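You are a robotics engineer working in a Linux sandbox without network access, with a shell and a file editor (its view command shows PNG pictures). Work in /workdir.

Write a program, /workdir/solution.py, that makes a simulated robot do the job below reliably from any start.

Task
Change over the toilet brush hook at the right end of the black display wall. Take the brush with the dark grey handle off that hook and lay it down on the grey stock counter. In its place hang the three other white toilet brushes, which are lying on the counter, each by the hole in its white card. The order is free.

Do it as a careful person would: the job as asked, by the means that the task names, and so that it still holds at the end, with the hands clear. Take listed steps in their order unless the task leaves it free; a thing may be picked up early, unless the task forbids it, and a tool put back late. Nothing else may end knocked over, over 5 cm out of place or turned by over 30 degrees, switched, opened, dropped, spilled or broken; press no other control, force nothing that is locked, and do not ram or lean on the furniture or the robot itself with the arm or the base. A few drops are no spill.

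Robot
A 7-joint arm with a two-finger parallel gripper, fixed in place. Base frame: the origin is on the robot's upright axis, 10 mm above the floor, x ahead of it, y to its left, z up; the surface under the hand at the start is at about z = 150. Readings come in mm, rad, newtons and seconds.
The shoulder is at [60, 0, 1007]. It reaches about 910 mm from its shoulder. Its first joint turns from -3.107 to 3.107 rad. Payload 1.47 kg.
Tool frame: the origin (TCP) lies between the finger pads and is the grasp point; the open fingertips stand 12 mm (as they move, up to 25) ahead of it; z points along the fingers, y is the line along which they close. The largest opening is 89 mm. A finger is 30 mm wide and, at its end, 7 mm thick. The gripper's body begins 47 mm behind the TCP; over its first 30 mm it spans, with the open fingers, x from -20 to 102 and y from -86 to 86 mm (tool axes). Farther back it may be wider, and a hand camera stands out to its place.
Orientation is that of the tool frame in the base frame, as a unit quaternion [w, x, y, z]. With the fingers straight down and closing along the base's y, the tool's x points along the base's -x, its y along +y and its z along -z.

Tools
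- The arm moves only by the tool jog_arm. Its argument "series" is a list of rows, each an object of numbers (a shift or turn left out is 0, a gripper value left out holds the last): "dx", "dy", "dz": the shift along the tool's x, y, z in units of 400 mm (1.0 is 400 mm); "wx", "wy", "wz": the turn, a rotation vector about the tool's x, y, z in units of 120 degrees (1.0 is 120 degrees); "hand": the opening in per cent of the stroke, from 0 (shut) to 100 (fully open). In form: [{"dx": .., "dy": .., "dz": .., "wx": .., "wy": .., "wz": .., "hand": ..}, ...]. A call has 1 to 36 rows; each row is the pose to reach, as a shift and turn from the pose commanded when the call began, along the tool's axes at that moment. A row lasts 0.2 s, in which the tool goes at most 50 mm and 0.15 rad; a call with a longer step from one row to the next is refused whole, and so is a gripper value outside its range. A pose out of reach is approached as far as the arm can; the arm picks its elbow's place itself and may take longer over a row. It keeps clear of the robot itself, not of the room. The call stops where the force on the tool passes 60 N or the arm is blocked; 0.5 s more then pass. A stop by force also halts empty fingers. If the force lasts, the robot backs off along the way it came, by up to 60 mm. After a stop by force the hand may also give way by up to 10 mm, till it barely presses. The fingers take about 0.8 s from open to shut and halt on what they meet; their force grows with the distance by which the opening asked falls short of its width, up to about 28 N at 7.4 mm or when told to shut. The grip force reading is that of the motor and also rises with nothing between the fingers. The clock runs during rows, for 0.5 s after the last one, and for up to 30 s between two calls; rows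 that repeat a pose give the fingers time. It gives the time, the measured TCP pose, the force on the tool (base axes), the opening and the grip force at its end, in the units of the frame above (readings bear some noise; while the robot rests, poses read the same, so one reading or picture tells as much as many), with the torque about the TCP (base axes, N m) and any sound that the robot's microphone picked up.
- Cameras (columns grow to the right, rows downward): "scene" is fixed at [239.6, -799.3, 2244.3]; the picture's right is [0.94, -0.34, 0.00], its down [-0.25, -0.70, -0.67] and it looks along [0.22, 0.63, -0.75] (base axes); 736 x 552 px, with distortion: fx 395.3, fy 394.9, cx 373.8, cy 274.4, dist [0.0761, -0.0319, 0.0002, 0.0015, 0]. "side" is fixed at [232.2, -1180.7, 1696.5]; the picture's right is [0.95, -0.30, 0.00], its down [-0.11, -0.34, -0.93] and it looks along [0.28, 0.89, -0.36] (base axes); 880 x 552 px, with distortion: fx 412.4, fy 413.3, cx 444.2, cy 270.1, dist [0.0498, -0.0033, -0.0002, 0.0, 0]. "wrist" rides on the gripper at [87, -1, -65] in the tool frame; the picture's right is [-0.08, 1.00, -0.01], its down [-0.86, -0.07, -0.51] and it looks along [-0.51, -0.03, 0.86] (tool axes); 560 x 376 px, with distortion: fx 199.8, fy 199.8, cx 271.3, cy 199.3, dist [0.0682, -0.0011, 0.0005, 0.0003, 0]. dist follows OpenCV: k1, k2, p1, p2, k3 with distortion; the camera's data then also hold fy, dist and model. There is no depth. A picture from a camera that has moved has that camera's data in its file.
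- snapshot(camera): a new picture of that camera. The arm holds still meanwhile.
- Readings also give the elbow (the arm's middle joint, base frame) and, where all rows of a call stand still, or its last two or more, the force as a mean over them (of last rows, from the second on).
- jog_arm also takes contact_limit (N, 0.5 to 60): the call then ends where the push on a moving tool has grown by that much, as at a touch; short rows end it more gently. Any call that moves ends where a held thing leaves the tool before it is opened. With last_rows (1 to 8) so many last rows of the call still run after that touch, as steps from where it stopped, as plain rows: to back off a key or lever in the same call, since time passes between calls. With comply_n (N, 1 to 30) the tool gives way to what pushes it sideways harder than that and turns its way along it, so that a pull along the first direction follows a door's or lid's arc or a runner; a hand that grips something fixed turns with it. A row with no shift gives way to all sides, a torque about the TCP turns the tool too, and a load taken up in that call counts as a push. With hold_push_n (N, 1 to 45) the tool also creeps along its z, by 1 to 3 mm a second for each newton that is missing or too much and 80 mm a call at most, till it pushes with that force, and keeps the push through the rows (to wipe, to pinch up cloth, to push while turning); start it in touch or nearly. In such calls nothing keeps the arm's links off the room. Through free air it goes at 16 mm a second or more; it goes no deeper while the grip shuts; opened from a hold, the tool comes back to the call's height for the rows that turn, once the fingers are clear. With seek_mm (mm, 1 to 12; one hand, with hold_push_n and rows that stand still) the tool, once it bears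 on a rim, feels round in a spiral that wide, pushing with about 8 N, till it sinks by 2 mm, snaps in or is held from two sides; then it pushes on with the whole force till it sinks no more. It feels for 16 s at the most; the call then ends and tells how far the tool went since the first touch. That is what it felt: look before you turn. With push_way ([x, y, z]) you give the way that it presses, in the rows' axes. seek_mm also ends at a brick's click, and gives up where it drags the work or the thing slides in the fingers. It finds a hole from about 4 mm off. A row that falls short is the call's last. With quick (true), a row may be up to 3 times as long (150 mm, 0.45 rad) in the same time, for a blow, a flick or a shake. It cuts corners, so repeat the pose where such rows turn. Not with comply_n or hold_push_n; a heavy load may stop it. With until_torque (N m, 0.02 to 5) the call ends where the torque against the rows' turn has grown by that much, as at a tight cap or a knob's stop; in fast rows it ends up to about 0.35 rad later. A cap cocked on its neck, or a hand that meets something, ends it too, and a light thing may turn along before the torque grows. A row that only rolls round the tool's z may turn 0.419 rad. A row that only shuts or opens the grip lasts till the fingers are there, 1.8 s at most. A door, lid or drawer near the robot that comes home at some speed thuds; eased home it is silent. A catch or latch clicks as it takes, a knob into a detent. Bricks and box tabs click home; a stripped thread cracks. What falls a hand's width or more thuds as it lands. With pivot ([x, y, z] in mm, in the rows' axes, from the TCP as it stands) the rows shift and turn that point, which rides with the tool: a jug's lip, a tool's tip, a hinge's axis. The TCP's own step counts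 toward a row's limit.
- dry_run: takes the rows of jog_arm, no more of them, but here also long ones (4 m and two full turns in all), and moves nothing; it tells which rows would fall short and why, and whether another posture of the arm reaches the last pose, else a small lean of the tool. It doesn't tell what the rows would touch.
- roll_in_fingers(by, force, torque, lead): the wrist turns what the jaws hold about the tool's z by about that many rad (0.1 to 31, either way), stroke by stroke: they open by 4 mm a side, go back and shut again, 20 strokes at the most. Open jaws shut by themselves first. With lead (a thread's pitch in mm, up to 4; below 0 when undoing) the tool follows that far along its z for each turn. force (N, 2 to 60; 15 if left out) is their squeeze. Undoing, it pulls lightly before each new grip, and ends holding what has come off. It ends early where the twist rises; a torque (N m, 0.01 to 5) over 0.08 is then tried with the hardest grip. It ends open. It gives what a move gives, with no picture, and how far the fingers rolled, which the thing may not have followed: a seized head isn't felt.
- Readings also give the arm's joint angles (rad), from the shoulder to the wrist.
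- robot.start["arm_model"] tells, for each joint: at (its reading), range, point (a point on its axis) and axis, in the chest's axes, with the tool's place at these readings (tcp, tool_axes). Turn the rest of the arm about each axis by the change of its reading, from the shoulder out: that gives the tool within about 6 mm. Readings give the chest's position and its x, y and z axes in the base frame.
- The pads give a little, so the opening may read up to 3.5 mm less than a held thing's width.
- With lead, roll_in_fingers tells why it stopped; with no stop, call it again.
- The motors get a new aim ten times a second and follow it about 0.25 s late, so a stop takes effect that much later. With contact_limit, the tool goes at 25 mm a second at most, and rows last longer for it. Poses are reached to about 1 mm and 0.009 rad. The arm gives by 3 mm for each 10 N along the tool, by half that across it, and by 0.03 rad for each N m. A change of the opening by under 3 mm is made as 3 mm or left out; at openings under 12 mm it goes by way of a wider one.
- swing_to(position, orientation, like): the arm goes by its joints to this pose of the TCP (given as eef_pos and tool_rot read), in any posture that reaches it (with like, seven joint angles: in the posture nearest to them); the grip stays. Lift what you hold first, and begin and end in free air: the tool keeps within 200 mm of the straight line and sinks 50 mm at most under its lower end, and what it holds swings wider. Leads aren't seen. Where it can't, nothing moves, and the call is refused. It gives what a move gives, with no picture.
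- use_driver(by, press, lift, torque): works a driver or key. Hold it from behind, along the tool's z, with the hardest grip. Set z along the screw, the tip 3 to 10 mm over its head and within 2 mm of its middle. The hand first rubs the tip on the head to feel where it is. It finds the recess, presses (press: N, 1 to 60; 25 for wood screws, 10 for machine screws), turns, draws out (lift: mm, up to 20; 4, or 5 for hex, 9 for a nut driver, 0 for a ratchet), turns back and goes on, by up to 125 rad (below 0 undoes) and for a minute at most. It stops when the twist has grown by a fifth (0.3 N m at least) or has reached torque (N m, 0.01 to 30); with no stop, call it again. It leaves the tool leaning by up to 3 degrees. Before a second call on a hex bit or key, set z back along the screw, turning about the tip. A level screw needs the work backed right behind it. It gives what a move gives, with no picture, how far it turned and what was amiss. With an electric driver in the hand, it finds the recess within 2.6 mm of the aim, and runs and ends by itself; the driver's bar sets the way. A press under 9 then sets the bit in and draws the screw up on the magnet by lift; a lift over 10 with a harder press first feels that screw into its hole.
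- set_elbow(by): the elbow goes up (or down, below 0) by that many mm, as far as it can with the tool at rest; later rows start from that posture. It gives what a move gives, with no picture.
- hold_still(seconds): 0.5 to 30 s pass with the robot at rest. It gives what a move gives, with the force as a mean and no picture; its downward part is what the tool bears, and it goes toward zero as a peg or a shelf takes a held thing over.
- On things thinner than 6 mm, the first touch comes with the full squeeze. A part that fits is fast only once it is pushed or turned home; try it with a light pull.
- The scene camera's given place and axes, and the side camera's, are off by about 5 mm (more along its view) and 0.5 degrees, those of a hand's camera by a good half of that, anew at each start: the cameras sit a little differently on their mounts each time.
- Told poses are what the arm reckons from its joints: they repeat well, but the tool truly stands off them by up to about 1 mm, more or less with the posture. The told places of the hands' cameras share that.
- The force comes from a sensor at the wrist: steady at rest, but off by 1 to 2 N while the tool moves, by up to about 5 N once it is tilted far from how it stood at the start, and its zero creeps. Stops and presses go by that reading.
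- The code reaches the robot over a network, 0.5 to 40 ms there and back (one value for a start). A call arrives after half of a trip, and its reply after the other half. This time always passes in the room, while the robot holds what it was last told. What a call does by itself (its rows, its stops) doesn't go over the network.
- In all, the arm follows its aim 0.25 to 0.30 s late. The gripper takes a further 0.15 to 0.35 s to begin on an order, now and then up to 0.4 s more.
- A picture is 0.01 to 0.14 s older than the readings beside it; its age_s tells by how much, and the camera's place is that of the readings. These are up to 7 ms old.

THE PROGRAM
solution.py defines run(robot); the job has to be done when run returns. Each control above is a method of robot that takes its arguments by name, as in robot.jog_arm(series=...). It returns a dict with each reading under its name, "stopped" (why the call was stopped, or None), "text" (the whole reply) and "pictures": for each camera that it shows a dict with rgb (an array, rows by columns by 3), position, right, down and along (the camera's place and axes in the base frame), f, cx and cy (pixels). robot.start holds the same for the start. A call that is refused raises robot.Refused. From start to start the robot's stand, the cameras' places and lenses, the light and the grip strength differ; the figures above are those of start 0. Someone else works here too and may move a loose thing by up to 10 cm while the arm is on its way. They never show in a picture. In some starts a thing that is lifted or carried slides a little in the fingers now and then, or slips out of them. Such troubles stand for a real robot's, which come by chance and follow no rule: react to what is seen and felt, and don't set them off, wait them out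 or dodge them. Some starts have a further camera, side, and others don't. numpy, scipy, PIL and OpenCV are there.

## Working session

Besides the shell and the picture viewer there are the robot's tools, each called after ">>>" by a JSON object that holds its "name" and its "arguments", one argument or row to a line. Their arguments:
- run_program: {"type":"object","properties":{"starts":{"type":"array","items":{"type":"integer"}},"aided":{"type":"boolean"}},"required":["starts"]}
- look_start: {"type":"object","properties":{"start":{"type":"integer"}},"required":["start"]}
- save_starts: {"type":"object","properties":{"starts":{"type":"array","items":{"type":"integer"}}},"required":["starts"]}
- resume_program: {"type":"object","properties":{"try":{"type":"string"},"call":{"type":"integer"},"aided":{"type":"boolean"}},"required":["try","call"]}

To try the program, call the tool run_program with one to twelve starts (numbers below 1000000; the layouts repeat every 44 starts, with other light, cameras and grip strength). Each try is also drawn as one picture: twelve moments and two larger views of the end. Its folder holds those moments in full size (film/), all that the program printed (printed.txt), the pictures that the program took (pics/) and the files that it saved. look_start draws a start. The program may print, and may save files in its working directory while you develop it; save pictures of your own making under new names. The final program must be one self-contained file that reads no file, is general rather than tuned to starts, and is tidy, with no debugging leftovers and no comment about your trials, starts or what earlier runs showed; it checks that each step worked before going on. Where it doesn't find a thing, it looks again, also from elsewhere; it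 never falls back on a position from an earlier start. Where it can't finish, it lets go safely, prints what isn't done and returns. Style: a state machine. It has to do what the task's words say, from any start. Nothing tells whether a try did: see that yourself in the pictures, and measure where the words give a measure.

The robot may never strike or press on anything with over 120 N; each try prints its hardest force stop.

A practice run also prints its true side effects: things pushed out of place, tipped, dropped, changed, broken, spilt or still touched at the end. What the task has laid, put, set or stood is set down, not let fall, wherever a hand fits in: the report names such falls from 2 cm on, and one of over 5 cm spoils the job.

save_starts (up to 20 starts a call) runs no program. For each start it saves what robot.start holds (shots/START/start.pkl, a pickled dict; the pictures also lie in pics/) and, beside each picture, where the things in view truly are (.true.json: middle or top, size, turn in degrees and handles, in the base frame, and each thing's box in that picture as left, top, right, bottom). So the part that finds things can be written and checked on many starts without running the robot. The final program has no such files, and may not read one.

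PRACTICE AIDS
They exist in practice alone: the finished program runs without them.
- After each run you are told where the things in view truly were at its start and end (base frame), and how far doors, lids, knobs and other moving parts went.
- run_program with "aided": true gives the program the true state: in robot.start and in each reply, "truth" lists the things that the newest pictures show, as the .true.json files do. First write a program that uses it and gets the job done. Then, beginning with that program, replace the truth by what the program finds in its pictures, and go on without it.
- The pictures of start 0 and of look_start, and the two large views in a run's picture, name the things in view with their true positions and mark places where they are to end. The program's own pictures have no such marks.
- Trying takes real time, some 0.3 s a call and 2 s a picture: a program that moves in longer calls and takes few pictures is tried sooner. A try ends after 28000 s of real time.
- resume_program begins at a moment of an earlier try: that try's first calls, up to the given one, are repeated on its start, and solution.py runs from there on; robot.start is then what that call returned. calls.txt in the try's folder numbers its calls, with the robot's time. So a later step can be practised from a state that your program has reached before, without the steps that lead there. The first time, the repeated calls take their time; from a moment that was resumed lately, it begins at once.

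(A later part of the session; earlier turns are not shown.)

```bash
cd /workdir && wc -l parts/*.py && cat parts/a_geom.py parts/b_kin.py parts/c_arm.py
```

```text
   72 parts/a_geom.py
  121 parts/b_kin.py
  137 parts/c_arm.py
  141 parts/d_view.py
   80 parts/e_fit.py
  171 parts/f_find.py
  630 parts/g_job.py
 1352 total
import collections
import enum
import itertools
import math

import cv2
import numpy as np
from scipy import ndimage, optimize
from scipy.spatial.transform import Rotation

# All lengths are in mm, all angles in radians unless wrapped in rad().
rad = math.radians
EX, EY, EZ = np.eye(3)


class Trouble(Exception):
    """A step did not work out."""


# ---------------------------------------------------------------- geometry

def turn(vector):
    return Rotation.from_rotvec(vector).as_matrix()


def turn_vector(matrix):
    return Rotation.from_matrix(matrix).as_rotvec()


def unit(vectors):
    return vectors / np.linalg.norm(vectors, axis=-1, keepdims=True)


class Pose:
    """A rigid frame: origin p, axes in the columns of R."""

    def __init__(self, p=(0, 0, 0), R=None):
        self.p = np.array(p, float)
        self.R = np.eye(3) if R is None else np.array(R, float)

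    def __call__(self, points):
        return np.asarray(points, float) @ self.R.T + self.p

    def __mul__(self, other):
        return Pose(self(other.p), self.R @ other.R)

    def inverse(self):
        return Pose(-self.R.T @ self.p, self.R.T)

    def shifted(self, by):
        return Pose(self.p + by, self.R)

    def nudged(self, six):
        return self * Pose(six[:3], turn(six[3:6]))

    @property
    def yaw(self):
        return math.atan2(self.R[1, 0], self.R[0, 0])


def level(p, yaw):
    return Pose(p, turn(yaw * EZ))


def pose_of(reply):
    w, x, y, z = reply["tool_rot"]
    return Pose(reply["eef_pos"], Rotation.from_quat([x, y, z, w]).as_matrix())


def facing(heading, tilt):
    """Tool axes with the camera towards a heading and the fingers tilted from straight down towards it."""
    return turn(heading * EZ) @ turn(-tilt * EY) @ np.diag([1.0, -1.0, -1.0])


# ---------------------------------------------------------------- the robot's body

def box_distance(points, low, high):
    gap = np.maximum(np.array(low) - points, points - np.array(high))
    return np.linalg.norm(np.maximum(gap, 0), axis=-1) + np.minimum(gap.max(axis=-1), 0)


def post_distance(points, x, y, radius, low, high):
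    out = np.hypot(points[..., 0] - x, points[..., 1] - y) - radius
    over = np.maximum(low - points[..., 2], points[..., 2] - high)
    return np.hypot(np.maximum(out, 0), np.maximum(over, 0)) + np.minimum(np.maximum(out, over), 0)


class Body:
    """The arm's kinematics, and its clearance from the mast, the room and its load."""

    # Spheres (x, y, z, radius) round the gripper and its camera, in the tool frame.
    HAND = np.array([[0, 0, -190, 50], [0, 0, -130, 50], [0, 45, -70, 42], [0, -45, -70, 42],
                     [85, 0, -80, 38], [0, 0, -8, 38]], float)
    # Upright cylinders (x, y, radius, low, high) from the chest: the mast and its head.
    MAST = ((-100, 170, 55, -400, 520), (-75, 150, 112, 498, 590))
    COLUMN = (60, 0, 70, -400, 0)
    MARGIN = 45         # the clearance that is wished for
    WRIST, WRIST_OFFSET = (0, 0, -247), 76      # the wrist lies that far beside this point of the tool

    def __init__(self, start):
        model = start["arm_model"]
        self.chest = np.array(start["chest position"], float)
        self.zero = np.array(model["at"])
        self.limits = np.array(model["range"])
        self.points = np.array(model["point"]) + self.chest
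        self.axes = unit(np.array(model["axis"]))
        self.tool = Pose(np.array(model["tcp"]) + self.chest,
                         turn(turn_vector(np.array(model["tool_axes"]).T)))
        self.shoulder = self.points[0]
        self.walls = []     # boxes to keep off always: (frame, low corner, high corner)
        self.goods = []     # boxes that the hand works in, and keeps off while it roams
        self.load = np.zeros((0, 4))    # spheres round what the hand holds, in the tool frame

    def forward(self, joints):
        """Tool places, tool axes, joint points and joint axes for rows of joint angles."""
        joints = np.atleast_2d(joints)
        R = np.tile(np.eye(3), (len(joints), 1, 1))
        shift = np.zeros((len(joints), 3))
        points, axes = [], []
        for point, axis, angle in zip(self.points, self.axes, (joints - self.zero).T):
            points.append(R @ point + shift)
            axes.append(R @ axis)
            R = R @ turn(angle[:, None] * axis)
            shift = points[-1] - R @ point
        return R @ self.tool.p + shift, R @ self.tool.R, np.stack(points, 1), np.stack(axes, 1)

    def solve(self, pose, seeds):
        """The postures that reach a pose, each keeping its seed's third joint."""
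        joints = np.array(np.atleast_2d(seeds), float)
        for _ in range(40):
            place, R, points, axes = self.forward(joints)
            error = np.c_[(pose.p - place) / 300, turn_vector(pose.R @ R.transpose(0, 2, 1))]
            done = np.linalg.norm(error, axis=1) < 1e-3
            if done.all():
                break
            J = np.concatenate([np.cross(axes, place[:, None] - points) / 300, axes], axis=2)
            J[:, 2] = 0
            step = (J @ np.linalg.solve(J.transpose(0, 2, 1) @ J + 1e-3 * np.eye(6), error[..., None]))[..., 0]
            step /= np.maximum(1, np.abs(step).max(axis=1, keepdims=True) / 0.4)
            joints += step
            joints[:, :6] = np.clip(joints[:, :6], self.limits[:6, 0], self.limits[:6, 1])
            joints[:, 6] = (joints[:, 6] + math.pi) % math.tau - math.pi
        return joints[done]

    def spheres(self, joints):
        """Centres and radii of spheres that cover the moving links, and the tool's poses."""
        place, R, points, axes = self.forward(joints)
        shoulder, upper, elbow, wrist, flange = (points[:, i] for i in (0, 2, 3, 4, 6))
        chain = [(shoulder, 95), ((shoulder + upper) / 2, 70), (upper, 70), (elbow, 88),
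                 (wrist - 270 * axes[:, 4], 70), (wrist - 180 * axes[:, 4], 55),
                 (wrist - 90 * axes[:, 4], 65), (wrist, 75), (flange - 97 * axes[:, 6], 55)]
        hand = place[:, None] + self.HAND[:, :3] @ R.transpose(0, 2, 1)
        centres = np.concatenate([np.stack([c for c, _ in chain], 1), hand], axis=1)
        return centres, np.r_[[r for _, r in chain], self.HAND[:, 3]], place, R

    def clearance(self, joints, roaming):
        """The least gap for each posture; the load and the goods count while roaming."""
        centres, radii, place, R = self.spheres(joints)
        if roaming:
            centres = np.concatenate([centres, place[:, None] + self.load[:, :3] @ R.transpose(0, 2, 1)], axis=1)
            radii = np.r_[radii, self.load[:, 3]]
        apart = np.linalg.norm(centres[:, 11:, None] - centres[:, None, :6], axis=-1) - radii[:6]
        gaps = [apart.min(axis=2) - radii[11:], post_distance(centres[:, 7:] - self.chest, *self.COLUMN) - radii[7:]]
        gaps += [post_distance(centres - self.chest, *post) - radii for post in self.MAST]
        gaps += [box_distance(frame.inverse()(centres), low, high) - radii
                 for frame, low, high in self.walls + (self.goods if roaming else [])]
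        return np.min([gap.min(axis=1) for gap in gaps], axis=0)

    def stretch(self, pose, shifts):
        """The least distance from the shoulder to the wrist, for a pose moved by each of many shifts."""
        local = (pose(self.WRIST) + shifts - self.shoulder) @ pose.R
        return np.hypot(np.hypot(local[:, 0], local[:, 1]) - self.WRIST_OFFSET, local[:, 2])

    def strain(self, joints):
        """How awkward each posture is: near joint ends, stretched, folded up or nearly singular."""
        margin = np.minimum(joints - self.limits[:, 0], self.limits[:, 1] - joints).min(axis=1)
        wrist = self.forward(joints)[2][:, 4] - self.shoulder
        excess = [(0.4 - margin) / 0.15, (np.linalg.norm(wrist, axis=1) - 615) / 14, (joints[:, 3] - 2.4) / 0.15,
                  (170 - np.linalg.norm(wrist[:, :2], axis=1)) / 50, (0.5 - joints[:, 5]) / 0.2]
        return 0.3 * joints[:, 2] ** 2 + (np.maximum(excess, 0) ** 2).sum(axis=0)

    def posture(self, pose, roaming=False, margin=MARGIN):
        """The best elbow-up posture for a pose and its cost; (None, inf) when out of reach."""
        wrist = pose(self.WRIST) - self.shoulder
        bearing = math.atan2(wrist[1], wrist[0])
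        seeds = [[bearing - 0.8 * twist, 0.0, twist, 1.7, roll, 1.3, spin] for twist in np.linspace(-1.2, 1.2, 9)
                 for roll, spin in ((0, -1.6), (0, 1.6), (-1.7, 1.5), (1.7, -1.5))]
        found = self.solve(pose, seeds)
        found = found[found[:, 5] > 0.15]
        if not len(found):
            return None, math.inf
        costs = self.strain(found) + (np.maximum(0, margin - self.clearance(found, roaming)) / 15) ** 2
        return found[costs.argmin()], float(costs.min())


# ---------------------------------------------------------------- moving

class Arm:
    """Straight moves, planned swings and the gripper."""

    STROKE = 89.0
    STRIDE = 0.7        # the most that a joint turns in one swing
    STRAIN = 4.5        # the poorest posture that is accepted

    def __init__(self, robot):
        self.robot = robot
        self.body = Body(robot.start)
        self.reading = robot.start
        self.dice = np.random.default_rng(0)

    @property
    def pose(self):
        return pose_of(self.reading)

    @property
    def joints(self):
        return np.array(self.reading["joint angles"])

    @property
    def width(self):
        return self.reading["grip_width"]

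    def follow(self, poses, origin=None, **options):
        """One row per pose. Rows count from origin, by default from where the tool is read."""
        back = (origin or self.pose).inverse()
        rows = []
        for pose in poses:
            step = back * pose
            values = np.r_[step.p / 400, turn_vector(step.R) / rad(120)]
            rows.append(dict(zip(("dx", "dy", "dz", "wx", "wy", "wz"), values.tolist())))
        self.reading = self.robot.jog_arm(series=rows, **options)
        if (c := self.body.clearance(self.joints, False)[0]) < 5 or "blocked" in str(self.reading["stopped"]): print("  TIGHT jog", round(c), self.joints, self.reading["stopped"])  #DBG
        return not self.reading["stopped"]

    def line(self, goal, pace=25.0, **options):
        """Go straight to a pose at up to pace mm a row; tell whether it was reached."""
        start = self.pose
        shift, twist = goal.p - start.p, turn_vector(start.R.T @ goal.R)
        count = int(min(36, max(np.linalg.norm(shift) / pace, np.linalg.norm(twist) / 0.1) + 1))
        free = self.follow([Pose(start.p + share * shift, start.R @ turn(share * twist))
                            for share in np.arange(1, count + 1) / count], **options)
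        if free and not self.at(goal): print("  SHORT", (goal.inverse() * self.pose).p, turn_vector((goal.inverse() * self.pose).R), self.joints)  #DBG
        return free and self.at(goal)

    def at(self, goal):
        miss = goal.inverse() * self.pose
        return np.linalg.norm(miss.p) < 4 and np.linalg.norm(turn_vector(miss.R)) < 0.04

    def grip(self, width):
        self.reading = self.robot.jog_arm(series=[{"hand": min(100.0, 100 * width / self.STROKE)}, {}])
        return self.width

    def feel(self, seconds=0.5):
        """The force on the tool, at rest."""
        self.reading = self.robot.hold_still(seconds=seconds)
        return np.array(self.reading["force"])

    def easiest(self, choices, roaming=False):
        """Of choices (cost, tool poses, answer), the answer that costs least with its postures."""
        best, least = None, math.inf
        for cost, poses, answer in sorted(choices, key=lambda choice: choice[0]):
            if cost >= least:
                break
            strains = [self.body.posture(pose, roaming)[1] for pose in poses]
            if max(strains) < self.STRAIN and cost + sum(strains) < least:
                best, least = answer, cost + sum(strains)
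        return best

    def within_reach(self, pose):
        """The pose, drawn towards the shoulder as far as the arm needs."""
        way = unit((self.body.shoulder - pose.p) * (1, 1, 0))
        nearer = (pose.shifted(step * way) for step in range(0, 100, 5))
        return next((near for near in nearer if self.body.posture(near)[1] < self.STRAIN), pose)

    def travel(self, goal):
        """Swing to a pose along a joint path that keeps the arm and its load clear."""
        margin = Body.MARGIN
        for bends in (0, 1, 2, 2, 1, 2, 3, 2, 2, 3):
            end, _ = self.body.posture(goal, True, margin)
            if end is None:
                raise Trouble("a pose is out of reach")
            route = self._route(self.joints, end, bends)
            try:
                if route is not None and all(self._swing(*leg) for leg in zip(route, route[1:])) or self.at(goal):
                    return
            except self.robot.Refused:
                print("REFUSED", self.joints, end)  #DBG
                margin += 20
                if np.abs(end - self.joints).max() < self.STRIDE and self.line(goal, 10, contact_limit=8):
                    return
        raise Trouble("there is no free way to a pose")

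    def _route(self, begin, end, bends):
        """A short, clear path of straight legs in joint space with so many bends, or None."""
        ends = self.body.clearance(np.array([begin, end]), True)

        def survey(routes, shares):
            """For each route, the clearance that it lacks and its strain at these shares of the way."""
            wanted = np.minimum(Body.MARGIN, np.minimum(ends[0] + 120 * shares, ends[1] + 120 * (1 - shares)))
            blend = np.maximum(0, 1 - np.abs(shares[:, None] * (bends + 1) - np.arange(bends + 2)))
            paths, shape = (blend @ routes).reshape(-1, 7), (-1, len(shares))
            return (np.maximum(0, wanted - self.body.clearance(paths, True).reshape(shape)),
                    self.body.strain(paths).reshape(shape))

        best = np.linspace(begin, end, bends + 2)
        for spread in np.geomspace(0.9, 0.1, 28) if bends else ():
            routes = np.tile(best, (30, 1, 1))
            routes[1:, 1:-1] += spread * self.dice.normal(size=(29, bends, 7)) * (self.dice.random((29, 1, 7)) < 0.35)
            lack, strain = survey(routes, np.linspace(0, 1, 49))
            length = np.sqrt((bends + 1) * (np.diff(routes, axis=1) ** 2).sum(axis=(1, 2)))
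            best = routes[np.argmin(lack.max(axis=1) / 10 + lack.mean(axis=1) / 2 + strain.mean(axis=1) + length)]
        lack = survey(best, np.linspace(0, 1, 241))[0].max()
        if bends: print("VIA", bends, "lack", round(lack), "off", np.abs(best - np.linspace(begin, end, bends + 2)).max().round(2), ends.round(), *([begin, end] if bends > 1 else []))  #DBG
        return best if lack < 12 else None

    def _swing(self, begin, end):
        """Go along a leg in strides so short that the posture carries over; tell whether it did."""
        strides = max(np.abs(end - begin).max(), np.linalg.norm((end - begin)[:4])) / self.STRIDE
        for joints in np.linspace(begin, end, int(strides) + 2)[1:]:
            places, axes, _, _ = self.body.forward(joints)
            x, y, z, w = Rotation.from_matrix(axes[0]).as_quat().tolist()
            self.reading = self.robot.swing_to(position=places[0].tolist(), orientation=[w, x, y, z],
                                               like=joints.tolist())
            if (e := np.abs(self.joints - joints).max()) > .3: print("  OFF", joints, self.joints - joints)  #DBG
            if (c := self.body.clearance(self.joints, False)[0]) < 10: print("  TIGHT", round(c), self.joints)  #DBG
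            if self.reading["stopped"]:
                raise Trouble(f"a swing was stopped: {self.reading['stopped']}")
            if np.abs(self.joints - joints).max() > self.STRIDE:
                return False
        return True
```

```bash
cd /workdir && cat parts/d_view.py parts/e_fit.py
```

```text
# ---------------------------------------------------------------- pictures

class View:
    """One picture with its camera. fix corrects the told pose, in the camera's own axes."""

    def __init__(self, picture, fix=None, tool=None, opening=0.0):
        self.rgb = np.asarray(picture["rgb"]).astype(np.float32)
        self.grey = self.rgb.mean(axis=2)
        self.pale = self.rgb.min(axis=2)
        axes = np.array([picture["right"], picture["down"], picture["along"]], float).T
        self.told = Pose(picture["position"], turn(turn_vector(axes)))
        self.pose = self.told * (fix or Pose())
        self.focal = np.array([picture["f"], picture.get("fy", picture["f"])], float)
        self.centre = np.array([picture["cx"], picture["cy"]], float)
        self.dist = np.array(picture.get("dist", np.zeros(5)), float)
        self.tool = tool
        self.open = np.pad(np.ones(np.array(self.grey.shape) - 4, np.float32), 2)
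        if tool is not None:
            self._mask_gripper(opening / 2)

    def _mask_gripper(self, half):
        tip = fingertip_reach(2 * half) + 4
        parts = [[(x, y, z) for x in (-20, 31) for y in (-62, 62) for z in (-60, -45)]]
        for side in (-1, 1):
            pad = [(x, side * y, tip - 40) for x in (-19, 19) for y in (half - 3, half + 22)]
            parts.append(pad + [(x, side * y, tip) for x in (-19, 19) for y in (half - 3, half + 13)])
            parts.append(pad + [(x, side * y, -48) for x in (-22, 22) for y in (12, half + 55)])
        for corners in parts:
            outline = self.project(self.tool(corners)).clip(-3000, 3000).astype(np.int32)
            cv2.fillConvexPoly(self.open, cv2.convexHull(outline), 0)

    def project(self, points):
        local = (points - self.pose.p) @ self.pose.R
        depth = np.maximum(local[..., 2], 0.45 * np.hypot(local[..., 0], local[..., 1]) + 1e-6)
        x, y = local[..., 0] / depth, local[..., 1] / depth
        k1, k2, p1, p2, k3 = self.dist
        r2 = x * x + y * y
        radial = 1 + r2 * (k1 + r2 * (k2 + r2 * k3))
        bent = np.stack([x * radial + 2 * p1 * x * y + p2 * (r2 + 2 * x * x),
                         y * radial + p1 * (r2 + 2 * y * y) + 2 * p2 * x * y], axis=-1)
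        return bent * self.focal + self.centre

    def rays(self, pixels):
        K = np.array([[self.focal[0], 0, self.centre[0]], [0, self.focal[1], self.centre[1]], [0, 0, 1]])
        flat = cv2.undistortPoints(np.asarray(pixels, float).reshape(-1, 1, 2), K, self.dist)[:, 0]
        return unit(np.c_[flat, np.ones(len(flat))]) @ self.pose.R.T

    def read(self, image, points):
        """The image's values at a 2-D array of world points, and which of them are in sight."""
        pixels = self.project(points)
        return sample(image, pixels), sample(self.open, pixels) > 0.99


def fingertip_reach(opening):
    """How far the fingertips stand ahead of the TCP."""
    return 25 - 13 * (opening / 89) ** 2.5


def sample(image, pixels):
    pixels = pixels.astype(np.float32)
    return cv2.remap(image, pixels[..., 0], pixels[..., 1], cv2.INTER_LINEAR, borderMode=cv2.BORDER_REPLICATE)


def blur(image, sigma):
    return cv2.GaussianBlur(image, (0, 0), sigma)


def peak_shift(left, middle, right):
    """The offset of a parabola's top from the middle one of three samples."""
    return np.clip(0.5 * (right - left) / np.maximum(2 * middle - left - right, 1e-9), -0.5, 0.5)


def floor_plan(centre, half, cell):
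    """A level square of points round centre: rows run along y, columns along x."""
    steps = np.arange(-half, half + cell, cell)
    return centre + steps[None, :, None] * EX + steps[:, None, None] * EY


def grain(view, plan):
    """The fine texture that a view shows on a plane, with plain edges held down."""
    grey, seen = view.read(view.grey, plan)
    fine = blur(grey, 0.8) - blur(grey, 3)
    return fine / np.sqrt(blur(fine * fine, 3) + 0.3) * seen, seen


def calibrate(views, centre):
    """The hand camera's correction and the counter's height, from its grain in several views."""
    unknown = np.zeros(7 + 6 * len(views))
    spread = np.r_[[3] * 3, [0.006] * 3, 20, np.tile([0.35] * 3 + [0.0008] * 3, len(views))]

    def on_counter(values, index, rays):
        values = values * spread
        pose = views[index].told.nudged(values[7 + 6 * index:]).nudged(values)
        rays = rays @ pose.R.T
        return pose.p[:2] + rays[:, :2] * ((centre[2] + values[6] - pose.p[2]) / rays[:, 2:])

    def misfit(values):
        return np.concatenate([(on_counter(values, i, a) - on_counter(values, j, b)).ravel()
                               for i, j, a, b in pairs])

    for search in (24, 5):
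        plan = floor_plan(centre + unknown[6] * spread[6] * EZ, 400, 1.25)
        pairs = match_grain(views, plan, search)
        if sum(len(pair[2]) for pair in pairs) < 40:
            raise Trouble("the counter's top is not seen well enough")
        for scale in (8, 3, 1, 0.6):
            weights = 1 / np.hypot(scale, misfit(unknown)) / 1.5
            unknown = optimize.least_squares(lambda v: np.r_[misfit(v) * weights, v], unknown, max_nfev=5).x
        fix = Pose().nudged(unknown * spread)
        for view in views:
            view.pose = view.told * fix
    print("calib", (unknown * spread)[:3].round(2), np.degrees((unknown * spread)[3:6]).round(2), "h", round(centre[2] + unknown[6] * spread[6], 2), "n", [len(p[2]) for p in pairs], "res", np.median(np.abs(misfit(unknown))).round(2), "arm", np.abs(unknown[7:]).max().round(1))  #DBG
    return fix, centre[2] + unknown[6] * spread[6]


def match_grain(views, plan, search, half=16):
    """For each pair of views, the rays (camera axes) to patches of a plane that both show."""
    grains = [grain(view, plan) for view in views]
    whole = [ndimage.minimum_filter(seen, 2 * half + 9) for _, seen in grains]
    cell = plan[0, 1, 0] - plan[0, 0, 0]
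    spots = range(half + search, len(plan) - half - search, 24)
    pairs = []
    for i, j in zip(*np.triu_indices(len(views), 1)):
        first, second = [], []
        for row, col in ((r, c) for r in spots for c in spots if whole[i][r, c] and whole[j][r, c]):
            wide = half + search
            score = cv2.matchTemplate(grains[j][0][row - wide:row + wide, col - wide:col + wide],
                                      grains[i][0][row - half:row + half, col - half:col + half],
                                      cv2.TM_CCOEFF_NORMED)
            r, c = np.unravel_index(score.argmax(), score.shape)
            if score[r, c] > 0.45 and 0 < min(r, c) and max(r, c) < 2 * search \
                    and (score > 0.7 * score[r, c]).sum() < 14:
                shift = (c - search + peak_shift(*score[r, c - 1:c + 2]),
                         r - search + peak_shift(*score[r - 1:r + 2, c]), 0)
                first.append(plan[row, col])
                second.append(plan[row, col] + cell * np.array(shift))
        if first:
            pairs.append((i, j, views[i].pose.inverse()(first), views[j].pose.inverse()(second)))
    return pairs


# ---------------------------------------------------------------- fitting outlines to pictures

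def edge(begin, end, spacing=3.0, radii=(0, 0), flat=0.0):
    """Rows (point, tangent, radius, flattening in z) along an edge that has the thing on its left as seen."""
    begin, end = np.array(begin, float), np.array(end, float)
    count = int(np.linalg.norm(end - begin) / spacing) + 2
    return np.c_[np.linspace(begin, end, count), np.tile(unit(end - begin), (count, 1)),
                 np.linspace(*radii, count), np.full(count, flat)]


def rod(begin, end, radii, spacing=3.0, flat=0.0):
    """Both sides of a round or oval rod."""
    return np.r_[edge(begin, end, spacing, radii, flat), edge(end, begin, spacing, radii[::-1], flat)]


def silhouette(outline, eye):
    """Where an outline's edges lie when seen from eye, and their outward directions."""
    points, tangents, radii, flat = np.split(outline, (3, 6, 7), axis=1)
    sight = eye - points
    sight -= tangents * (sight * tangents).sum(axis=1, keepdims=True)
    outward = np.cross(tangents, unit(sight))
    radii = radii * (1 - flat * outward[:, 2:] ** 2)
    share = np.minimum(radii / np.linalg.norm(sight, axis=1, keepdims=True), 0.9)
    return points + radii * (share * unit(sight) + np.sqrt(1 - share ** 2) * outward), outward


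def find_edges(view, image, outline, pose, search):
    """Look across each edge, up to search mm, for the place where the image drops outwards."""
    points, outward = silhouette(outline, pose.inverse()(view.pose.p))
    pixels = view.project(pose(points))
    along = unit(view.project(pose(points + 0.5 * outline[:, 3:6])) - pixels)
    across = view.project(pose(points + outward)) - pixels
    across -= along * (across * along).sum(axis=1, keepdims=True)
    reach = np.maximum(2.0, search * np.linalg.norm(across, axis=1))
    across = unit(across)
    steps = np.arange(-2 * int(min(reach.max(), 40)) - 4, 2 * int(min(reach.max(), 40)) + 5) / 2
    profile = np.mean([sample(image, (pixels + side * along)[:, None] + steps[:, None] * across[:, None])
                       for side in (-1.5, -0.5, 0.5, 1.5)], axis=0)
    drop = -ndimage.gaussian_filter1d(profile, 1.6, axis=1, order=1, mode="nearest")
    crests = np.maximum(drop, 0) * (drop == ndimage.maximum_filter1d(drop, 3, axis=1))
    crests = (crests * np.maximum(0, 1 - (steps / (1.3 * reach[:, None])) ** 2))[:, 1:-1]
    best = crests.argmax(axis=1) + 1
    before, top, after = (drop[np.arange(len(best)), best + k] for k in (-1, 0, 1))
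    offset = steps[best] + peak_shift(before, top, after) / 2
    seen = sample(view.open, pixels[None])[0] > 0.99
    weight = seen * crests.any(axis=1) * np.clip((top - 1) / 2, 0, 1)
    return points, pixels + offset[:, None] * across, across, weight, seen


def fit_outline(sights, pose, spread, searches, tolerance):
    """Move a pose till its outlines lie on the edges of the sights (view, image, outline).

    spread tells how far the pose may be off. Returns the pose and, for each sight, one value
    per outline row: 1 within tolerance (pixels) of an edge, 0 off it, NaN out of sight.
    """
    change, spread = np.zeros(6), np.array(spread)

    def misfit(values):
        moved = pose.nudged(values * spread)
        return np.concatenate([((view.project(moved(points)) - found) * across).sum(axis=1)
                               for (view, _, _), (points, found, across, _, _) in zip(sights, edges)])

    for search in searches:
        edges = [find_edges(*sight, pose.nudged(change * spread), search) for sight in sights]
        strength = np.concatenate([found[3] for found in edges])
        for scale in np.geomspace(max(tolerance, search), max(tolerance / 2, search / 6), 5):
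            errors = misfit(change)
            J = np.array([(misfit(change + 0.01 * step) - errors) / 0.01 for step in np.eye(6)])
            weighted = J * strength / (1 + (errors / scale) ** 2) ** 2
            change -= np.linalg.solve(weighted @ J.T + np.eye(6), weighted @ errors + change)
    hits = np.where(np.concatenate([found[4] for found in edges]),
                    (np.abs(misfit(change)) < tolerance) & (strength > 0.2), np.nan)
    return pose.nudged(change * spread), np.split(hits, np.cumsum([len(s[2]) for s in sights])[:-1])


def support(hits):
    """The share of the edge rows in sight that lie on an edge; a few rows alone count for little."""
    return float(np.nansum(hits) / (np.isfinite(hits).sum() + 2))
```

```bash
cd /workdir && cat parts/f_find.py; cat mk.sh fk.sh sm.sh lg.sh hd.sh ed.py
```

```text
# ---------------------------------------------------------------- the things, and finding them

WIRE_RADIUS = 2.3
TIP = np.array([-18.5, 0, 9.3])     # from the hook's bend; its x runs to the wall, its z up
CARD_LENGTH, CARD_WIDTH, CARD_OFFSET = 166.2, 79.7, 11.3
SHAFT_HEIGHT = 11.5


class Brush:
    """A kind of brush. Its frame lies at the top of the bare white shaft, x towards the hole."""

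    def __init__(self, hole, balance, height, parts, discs, face=0):
        self.face = face            # 1 with a wide card on the +z side of the handle, -1 on the other
        self.hole = hole            # x of the hole's middle
        self.balance = balance      # x of the centre of mass
        self.height = height        # of the shaft's axis when it lies flat
        self.parts = parts          # outlines, each of which has to fit where it is in sight
        self.discs = np.array(discs, float)     # (x, y, radius) of discs that cover it

    def fit(self, views, guesses, spread):
        """The pose near one of the guesses that suits the views best, and how well they bear it out (0 to 1)."""
        parts = [part for part in self.parts
                 if sum(view.read(view.grey, guesses[0]([part[:, :3]]))[1].sum() for view in views) >= 12]
        if not parts:
            return guesses[0], 0.0
        middle = Pose(self.balance * EX)
        outline = np.concatenate(parts)
        outline[:, 0] -= self.balance
        sights = [(view, view.pale, outline) for view in views]
        starts = [(guesses[0], (3, 1.5, 1))] + [(guess, (12, 6, 3, 1.5, 1)) for guess in guesses]
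        best, most = None, [-1]
        for guess, searches in starts:
            pose, hits = fit_outline(sights, guess * middle, spread, searches, 1.2)
            hits = np.split(np.array(hits), np.cumsum([len(part) for part in parts])[:-1], axis=1)
            shares = [support(part) for part in hits]
            if sum(shares) > sum(most) + 0.05:
                best, most = pose * middle.inverse(), shares
            if min(most) > 0.85:
                break
        self.shares = [round(s, 2) for s in most]  #DBG
        return best, (min(most) + sum(most) / len(most)) / 2


def carded_brush(face):
    w, z = CARD_WIDTH / 2, face * CARD_OFFSET
    shaft = rod((-18, 0, 0), (-190, 0, 0), (10.3, 8.7), 4)
    rim = np.r_[edge((7, -w, z), (CARD_LENGTH - 7, -w, z)), edge((CARD_LENGTH - 7, w, z), (7, w, z)),
                edge((CARD_LENGTH, 7 - w, z), (CARD_LENGTH, w - 7, z))]
    corner = [((8, w), (5, w)), ((1.9, w - 0.7), (0.7, w - 1.9)), ((0, w - 4.5), (0, 25))]
    corners = np.concatenate([np.r_[edge((x0, y0, z), (x1, y1, z), 1), edge((x1, -y1, z), (x0, -y0, z), 1)]
                              for (x0, y0), (x1, y1) in corner])
    discs = [(x, 0, 46) for x in (20, 62, 104, 146)] + [(x, 0, 24) for x in range(-200, -20, 32)]
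    discs += [(-240, 0, 36), (-275, 22 * face, 36)]
    return Brush(145.2, -108, SHAFT_HEIGHT, [shaft, rim, corners], discs, face)


CARD_UP, CARD_DOWN = carded_brush(1), carded_brush(-1)
SHAFT = Brush(CARD_UP.hole, CARD_UP.balance, SHAFT_HEIGHT, CARD_UP.parts[:1], [])
OLD_BRUSH = Brush(132.5, -95, 18,
                  [rod((-4, 0, 0), (-180, 0, 0), (11.1, 9.3), 4, 0.18), edge((0, -5, 8.5), (0, 5, 8.5), 0.7)],
                  [(x, 3, 24) for x in range(-230, 180, 30)] + [(-250, -25, 44), (-285, -25, 44)])


def strip_means(image, cell):
    """A function that gives the image's mean over a strip placed relative to each cell."""
    def strip(x0, x1, y, width):
        mean = cv2.blur(image, (int((x1 - x0) / cell) | 1, int(width / cell) | 1))
        return np.roll(mean, (-round(y / cell), -round((x0 + x1) / 2 / cell)), axis=(0, 1))
    return strip


def peaks_of(score, size, least, count=8):
    peaks = np.argwhere((score == ndimage.maximum_filter(score, size)) & (score > least))
    return sorted(map(tuple, peaks), key=lambda peak: -score[peak])[:count]


def spot_lying(view, centre, half):
    """Rough poses of lying brushes: a pale shaft with a wide card at one end, bristles at the other."""
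    cell = 4.0
    plan = floor_plan(centre + SHAFT_HEIGHT * EZ, half, cell)
    pale, seen = view.read(blur(view.pale, 0.6), plan)
    pale = np.log(np.where(seen, pale, np.median(pale[seen]) if seen.any() else 0) + 20).astype(np.float32)
    size, middle = pale.shape, (len(pale) - 1) / 2
    best, heading = np.zeros(size, np.float32), np.zeros(size)
    for degrees in range(0, 360, 3):
        spin = cv2.getRotationMatrix2D((middle, middle), degrees, 1)
        strip = strip_means(cv2.warpAffine(pale, spin, size, borderMode=cv2.BORDER_REPLICATE), cell)
        white, ground = [], []
        for x in (-185, -125, -65):
            white.append(strip(x, x + 50, 0, 8))
            ground.append(np.maximum(strip(x, x + 50, 22, 8), strip(x, x + 50, -22, 8)))
        for y in (-26, 26):
            white += [strip(8, 32, y, 12), strip(50, 150, y, 12)]
            ground += [strip(-32, -8, y, 12), strip(-130, -40, y, 12)]
        white, ground = np.array(white), np.array(ground)
        bristles = ground.mean(axis=0) - strip(-265, -215, 0, 52)
        card_end = white.mean(axis=0) - strip(180, 200, 0, 60) + 0.2
        contrast = np.log(np.clip([*(white - ground), bristles, card_end], 1e-4, 0.4)).mean(axis=0)
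        score = np.exp(contrast - 2.5 * white.std(axis=0) - 2 * ground.std(axis=0))
        score = cv2.warpAffine(score, spin, size, flags=cv2.WARP_INVERSE_MAP | cv2.INTER_LINEAR)
        heading[score > best] = rad(degrees)
        best = np.maximum(best, score)
    return [(level(plan[peak], heading[peak]), float(best[peak])) for peak in peaks_of(best, 19, 0.08)]


def spot_hanging(views, frame, low, high):
    """Places in a box where an upright white shaft ends under a dark handle, as all views agree."""
    cell = 4.0
    xs, ys, zs = (np.arange(a, b, step) for a, b, step in zip(low, high, (2 * cell, cell, cell)))
    wall = ys[:, None, None] * EY + zs[None, :, None] * EZ
    images = [np.log(view.pale + 20) for view in views]
    score = np.ones((len(xs), len(ys), len(zs)), np.float32)
    for layer, x in zip(score, xs):
        for view, image in zip(views, images):
            pale, seen = view.read(image, frame(wall + x * EX))
            strip = strip_means(pale, cell)
            contrasts = [strip(z, z + 40, 0, 4) - np.maximum(strip(z, z + 40, 28, 8), strip(z, z + 40, -28, 8))
                         for z in (-44, -84)]
            contrasts += [strip(-24, -4, 0, 4) - strip(4, z, 0, 4) for z in (24, 80)]
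            layer *= seen * np.maximum(0, np.min(contrasts, axis=0))
    score **= 1 / len(views)
    return [(frame((xs[i], ys[j], zs[k])), float(score[i, j, k])) for i, j, k in peaks_of(score, 15, 0.25)]


def fit_hook(views, guess, shifts, spread):
    """The pose of the hook's bend from its grey wire before coloured goods, and the tip's support."""
    radii = (WIRE_RADIUS, WIRE_RADIUS)
    tip, bar = rod(0.1 * TIP, 0.95 * TIP, radii, 1), rod((3, 0, 0), (90, 0, 0), radii, 2)
    sights = [(view, view.pale - 1.5 * view.rgb.max(axis=2), np.r_[tip, bar]) for view in views]
    fits = [fit_outline(sights, guess * Pose(shift * EX), spread, (8, 4, 2, 2), 2.5) for shift in shifts]
    return max(((pose, support(np.array(hits)[:, :len(tip)])) for pose, hits in fits), key=lambda fit: fit[1])


def room_heading(views):
    """The direction of the room's level edges, to within a quarter turn."""
    trials = np.radians(np.arange(0, 90, 0.05))
    votes = np.zeros(len(trials))
    for view in views:
        lines = cv2.createLineSegmentDetector().detect(np.uint8(16 * np.sqrt(view.grey.clip(0, 254))))[0][:, 0]
        lengths = np.linalg.norm(lines[:, :2] - lines[:, 2:], axis=1)
        normals = unit(np.cross(view.rays(lines[:, :2]), view.rays(lines[:, 2:])))
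        useful = (lengths > 20) & (np.abs(normals[:, 2]) > 0.1) & (np.abs(normals[:, 2]) < 0.95)
        useful &= sample(view.open, (lines[None, :, :2] + lines[None, :, 2:]) / 2)[0] > 0.5
        headings = np.arctan2(normals[useful, 1], normals[useful, 0])
        votes += np.exp((np.cos(4 * (headings - trials[:, None])) - 1) / (4 * rad(1)) ** 2) @ lengths[useful]
    return float(trials[votes.argmax()])


def bare_counter(views, plan):
    """Where the counter's top is bare, and all of it. Its grain, alike in two views, tells its tone and extent."""
    fines, sights = zip(*(grain(view, plan) for view in views))
    tones = [blur(np.log(view.read(view.rgb, plan)[0] + 10), 1.8) for view in views]
    evens = [seen & (ndimage.maximum_filter(np.hypot(*np.gradient(tone.min(axis=2))), 5) < 0.035)
             for tone, seen in zip(tones, sights)]
    grained, top = np.zeros((2, *plan.shape[:2]), bool)
    for i, j in itertools.combinations(range(len(views)), 2):
        even = evens[i] & evens[j]
        a, b = fines[i] * even, fines[j] * even
        grained |= even & (blur(a * b, 5) > 0.35 * np.sqrt(blur(a * a, 5) * blur(b * b, 5) + 0.01))
    grained = ndimage.binary_opening(grained, iterations=10)
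    if not grained.any():
        raise Trouble("the counter's top is not seen")
    rows, cols = (np.flatnonzero(count > 0.12 * count.max()) for count in (grained.sum(axis=1), grained.sum(axis=0)))
    top[:rows.max(), cols.min() + 10:max(0, cols.max() - 25)] = True
    votes = sum(even & (np.abs(tone - np.median(tone[grained & even], axis=0)).max(axis=2) < 0.25)
                for tone, even in zip(tones, evens) if (grained & even).any())
    bare = (votes > 0) & (grained | (2 * votes >= sum(sights)))
    holes, _ = ndimage.label(~bare)
    return bare | (np.bincount(holes.ravel())[holes] < 150), top
#!/bin/bash
cd /workdir
if [ "$1" = final ]; then cat parts/*.py | grep -v '#DBG' > solution.py; else cat parts/*.py > solution.py; fi
python3 -m py_compile solution.py && wc -l solution.py
#!/bin/bash
cd /workdir; export OMP_NUM_THREADS=1
a=(); b=(); i=0; for x in "$@"; do if (( i++ % 2 )); then b+=($x); else a+=($x); fi; done
(timeout 560 python3 fake.py "${a[@]}" > /tmp/f1 2>&1 &  timeout 560 python3 fake.py "${b[@]}" > /tmp/f2 2>&1; wait); cat /tmp/f1 /tmp/f2
#!/bin/bash
# summary of anomalies
for r in /workdir/runs/$1*; do echo "## $(basename $r) $(grep '^==' $r/log.txt | awk '{printf "%s ", substr($2,1,1) tolower(substr($2,2,1))}')"
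grep 'OFF\|SHORT\|REFUSED\|MISS\|TIGHT\|^[A-Z_]*: ' $r/log.txt | sed 's/  */ /g' | cut -c1-170; done
#!/bin/bash
# usage: lg.sh run [from] [to]
f=/workdir/runs/$1/log.txt; [ -f $f ] || f=/workdir/runs/$1/printed.txt
grep -v '^  go _glide True\|^  handle\|^VIA 1\|^  tried\|stop changed.*)$' $f | awk '/^  pic/{printf "[%s]",$2;next}{print}' | sed 's/  */ /g;s/\[ /[/g' | cut -c1-190 | sed -n "${2:-1},${3:-400}p"
#!/bin/bash
# in-hand changes: per carry, list of slides (x,z,pitch); '.' = none, '?' = poor fit
python3 - "$@" <<'P'
import sys,re,glob,os
for r in sorted(sum((glob.glob(f'/workdir/runs/{a}*') for a in sys.argv[1:]),[])):
    f=r+'/log.txt' if os.path.exists(r+'/log.txt') else r+'/printed.txt'
    o=r.split('/')[-1]
    for l in open(f):
        if l.startswith('=='): st=l.split()[1]
        if l.startswith('  take'): take=l.split()[1][0]+l.split()[-2]
        if l.startswith('  grip'): take=take if st=='PICK' else 'old'; o+=' | '+take+' '
        if 'left the tool' in l or 'slipped' in l: o+='LOST'
        if l.startswith('  held ['):
            g=[[float(x) for x in re.findall(r'-?[\d.]+',s)] for s in re.findall(r'\[[^\]]*\]',l)]
            o+='?' if min(g[0])<.45 or len(g[0])<2 else f'({g[2][0]:.0f},{g[2][2]:.0f},{g[3][1]:.0f})' if (g[2][0]**2+g[2][2]**2)**.5>2.6 or abs(g[3][1])>3 else '.'
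    print(o)
P
def sub(p, pairs):
    p='/workdir/parts/'+p+'.py'; s=open(p).read()
    for a,b in pairs:
        assert s.count(a)==1,(p,a,s.count(a))
        s=s.replace(a,b)
    open(p,'w').write(s)
def between(p,a,b,new):
    p='/workdir/parts/'+p+'.py'; s=open(p).read(); assert s.count(a)==1,a; i=s.index(a); j=s.index(b,i); open(p,'w').write(s[:i]+new+s[j:])
```

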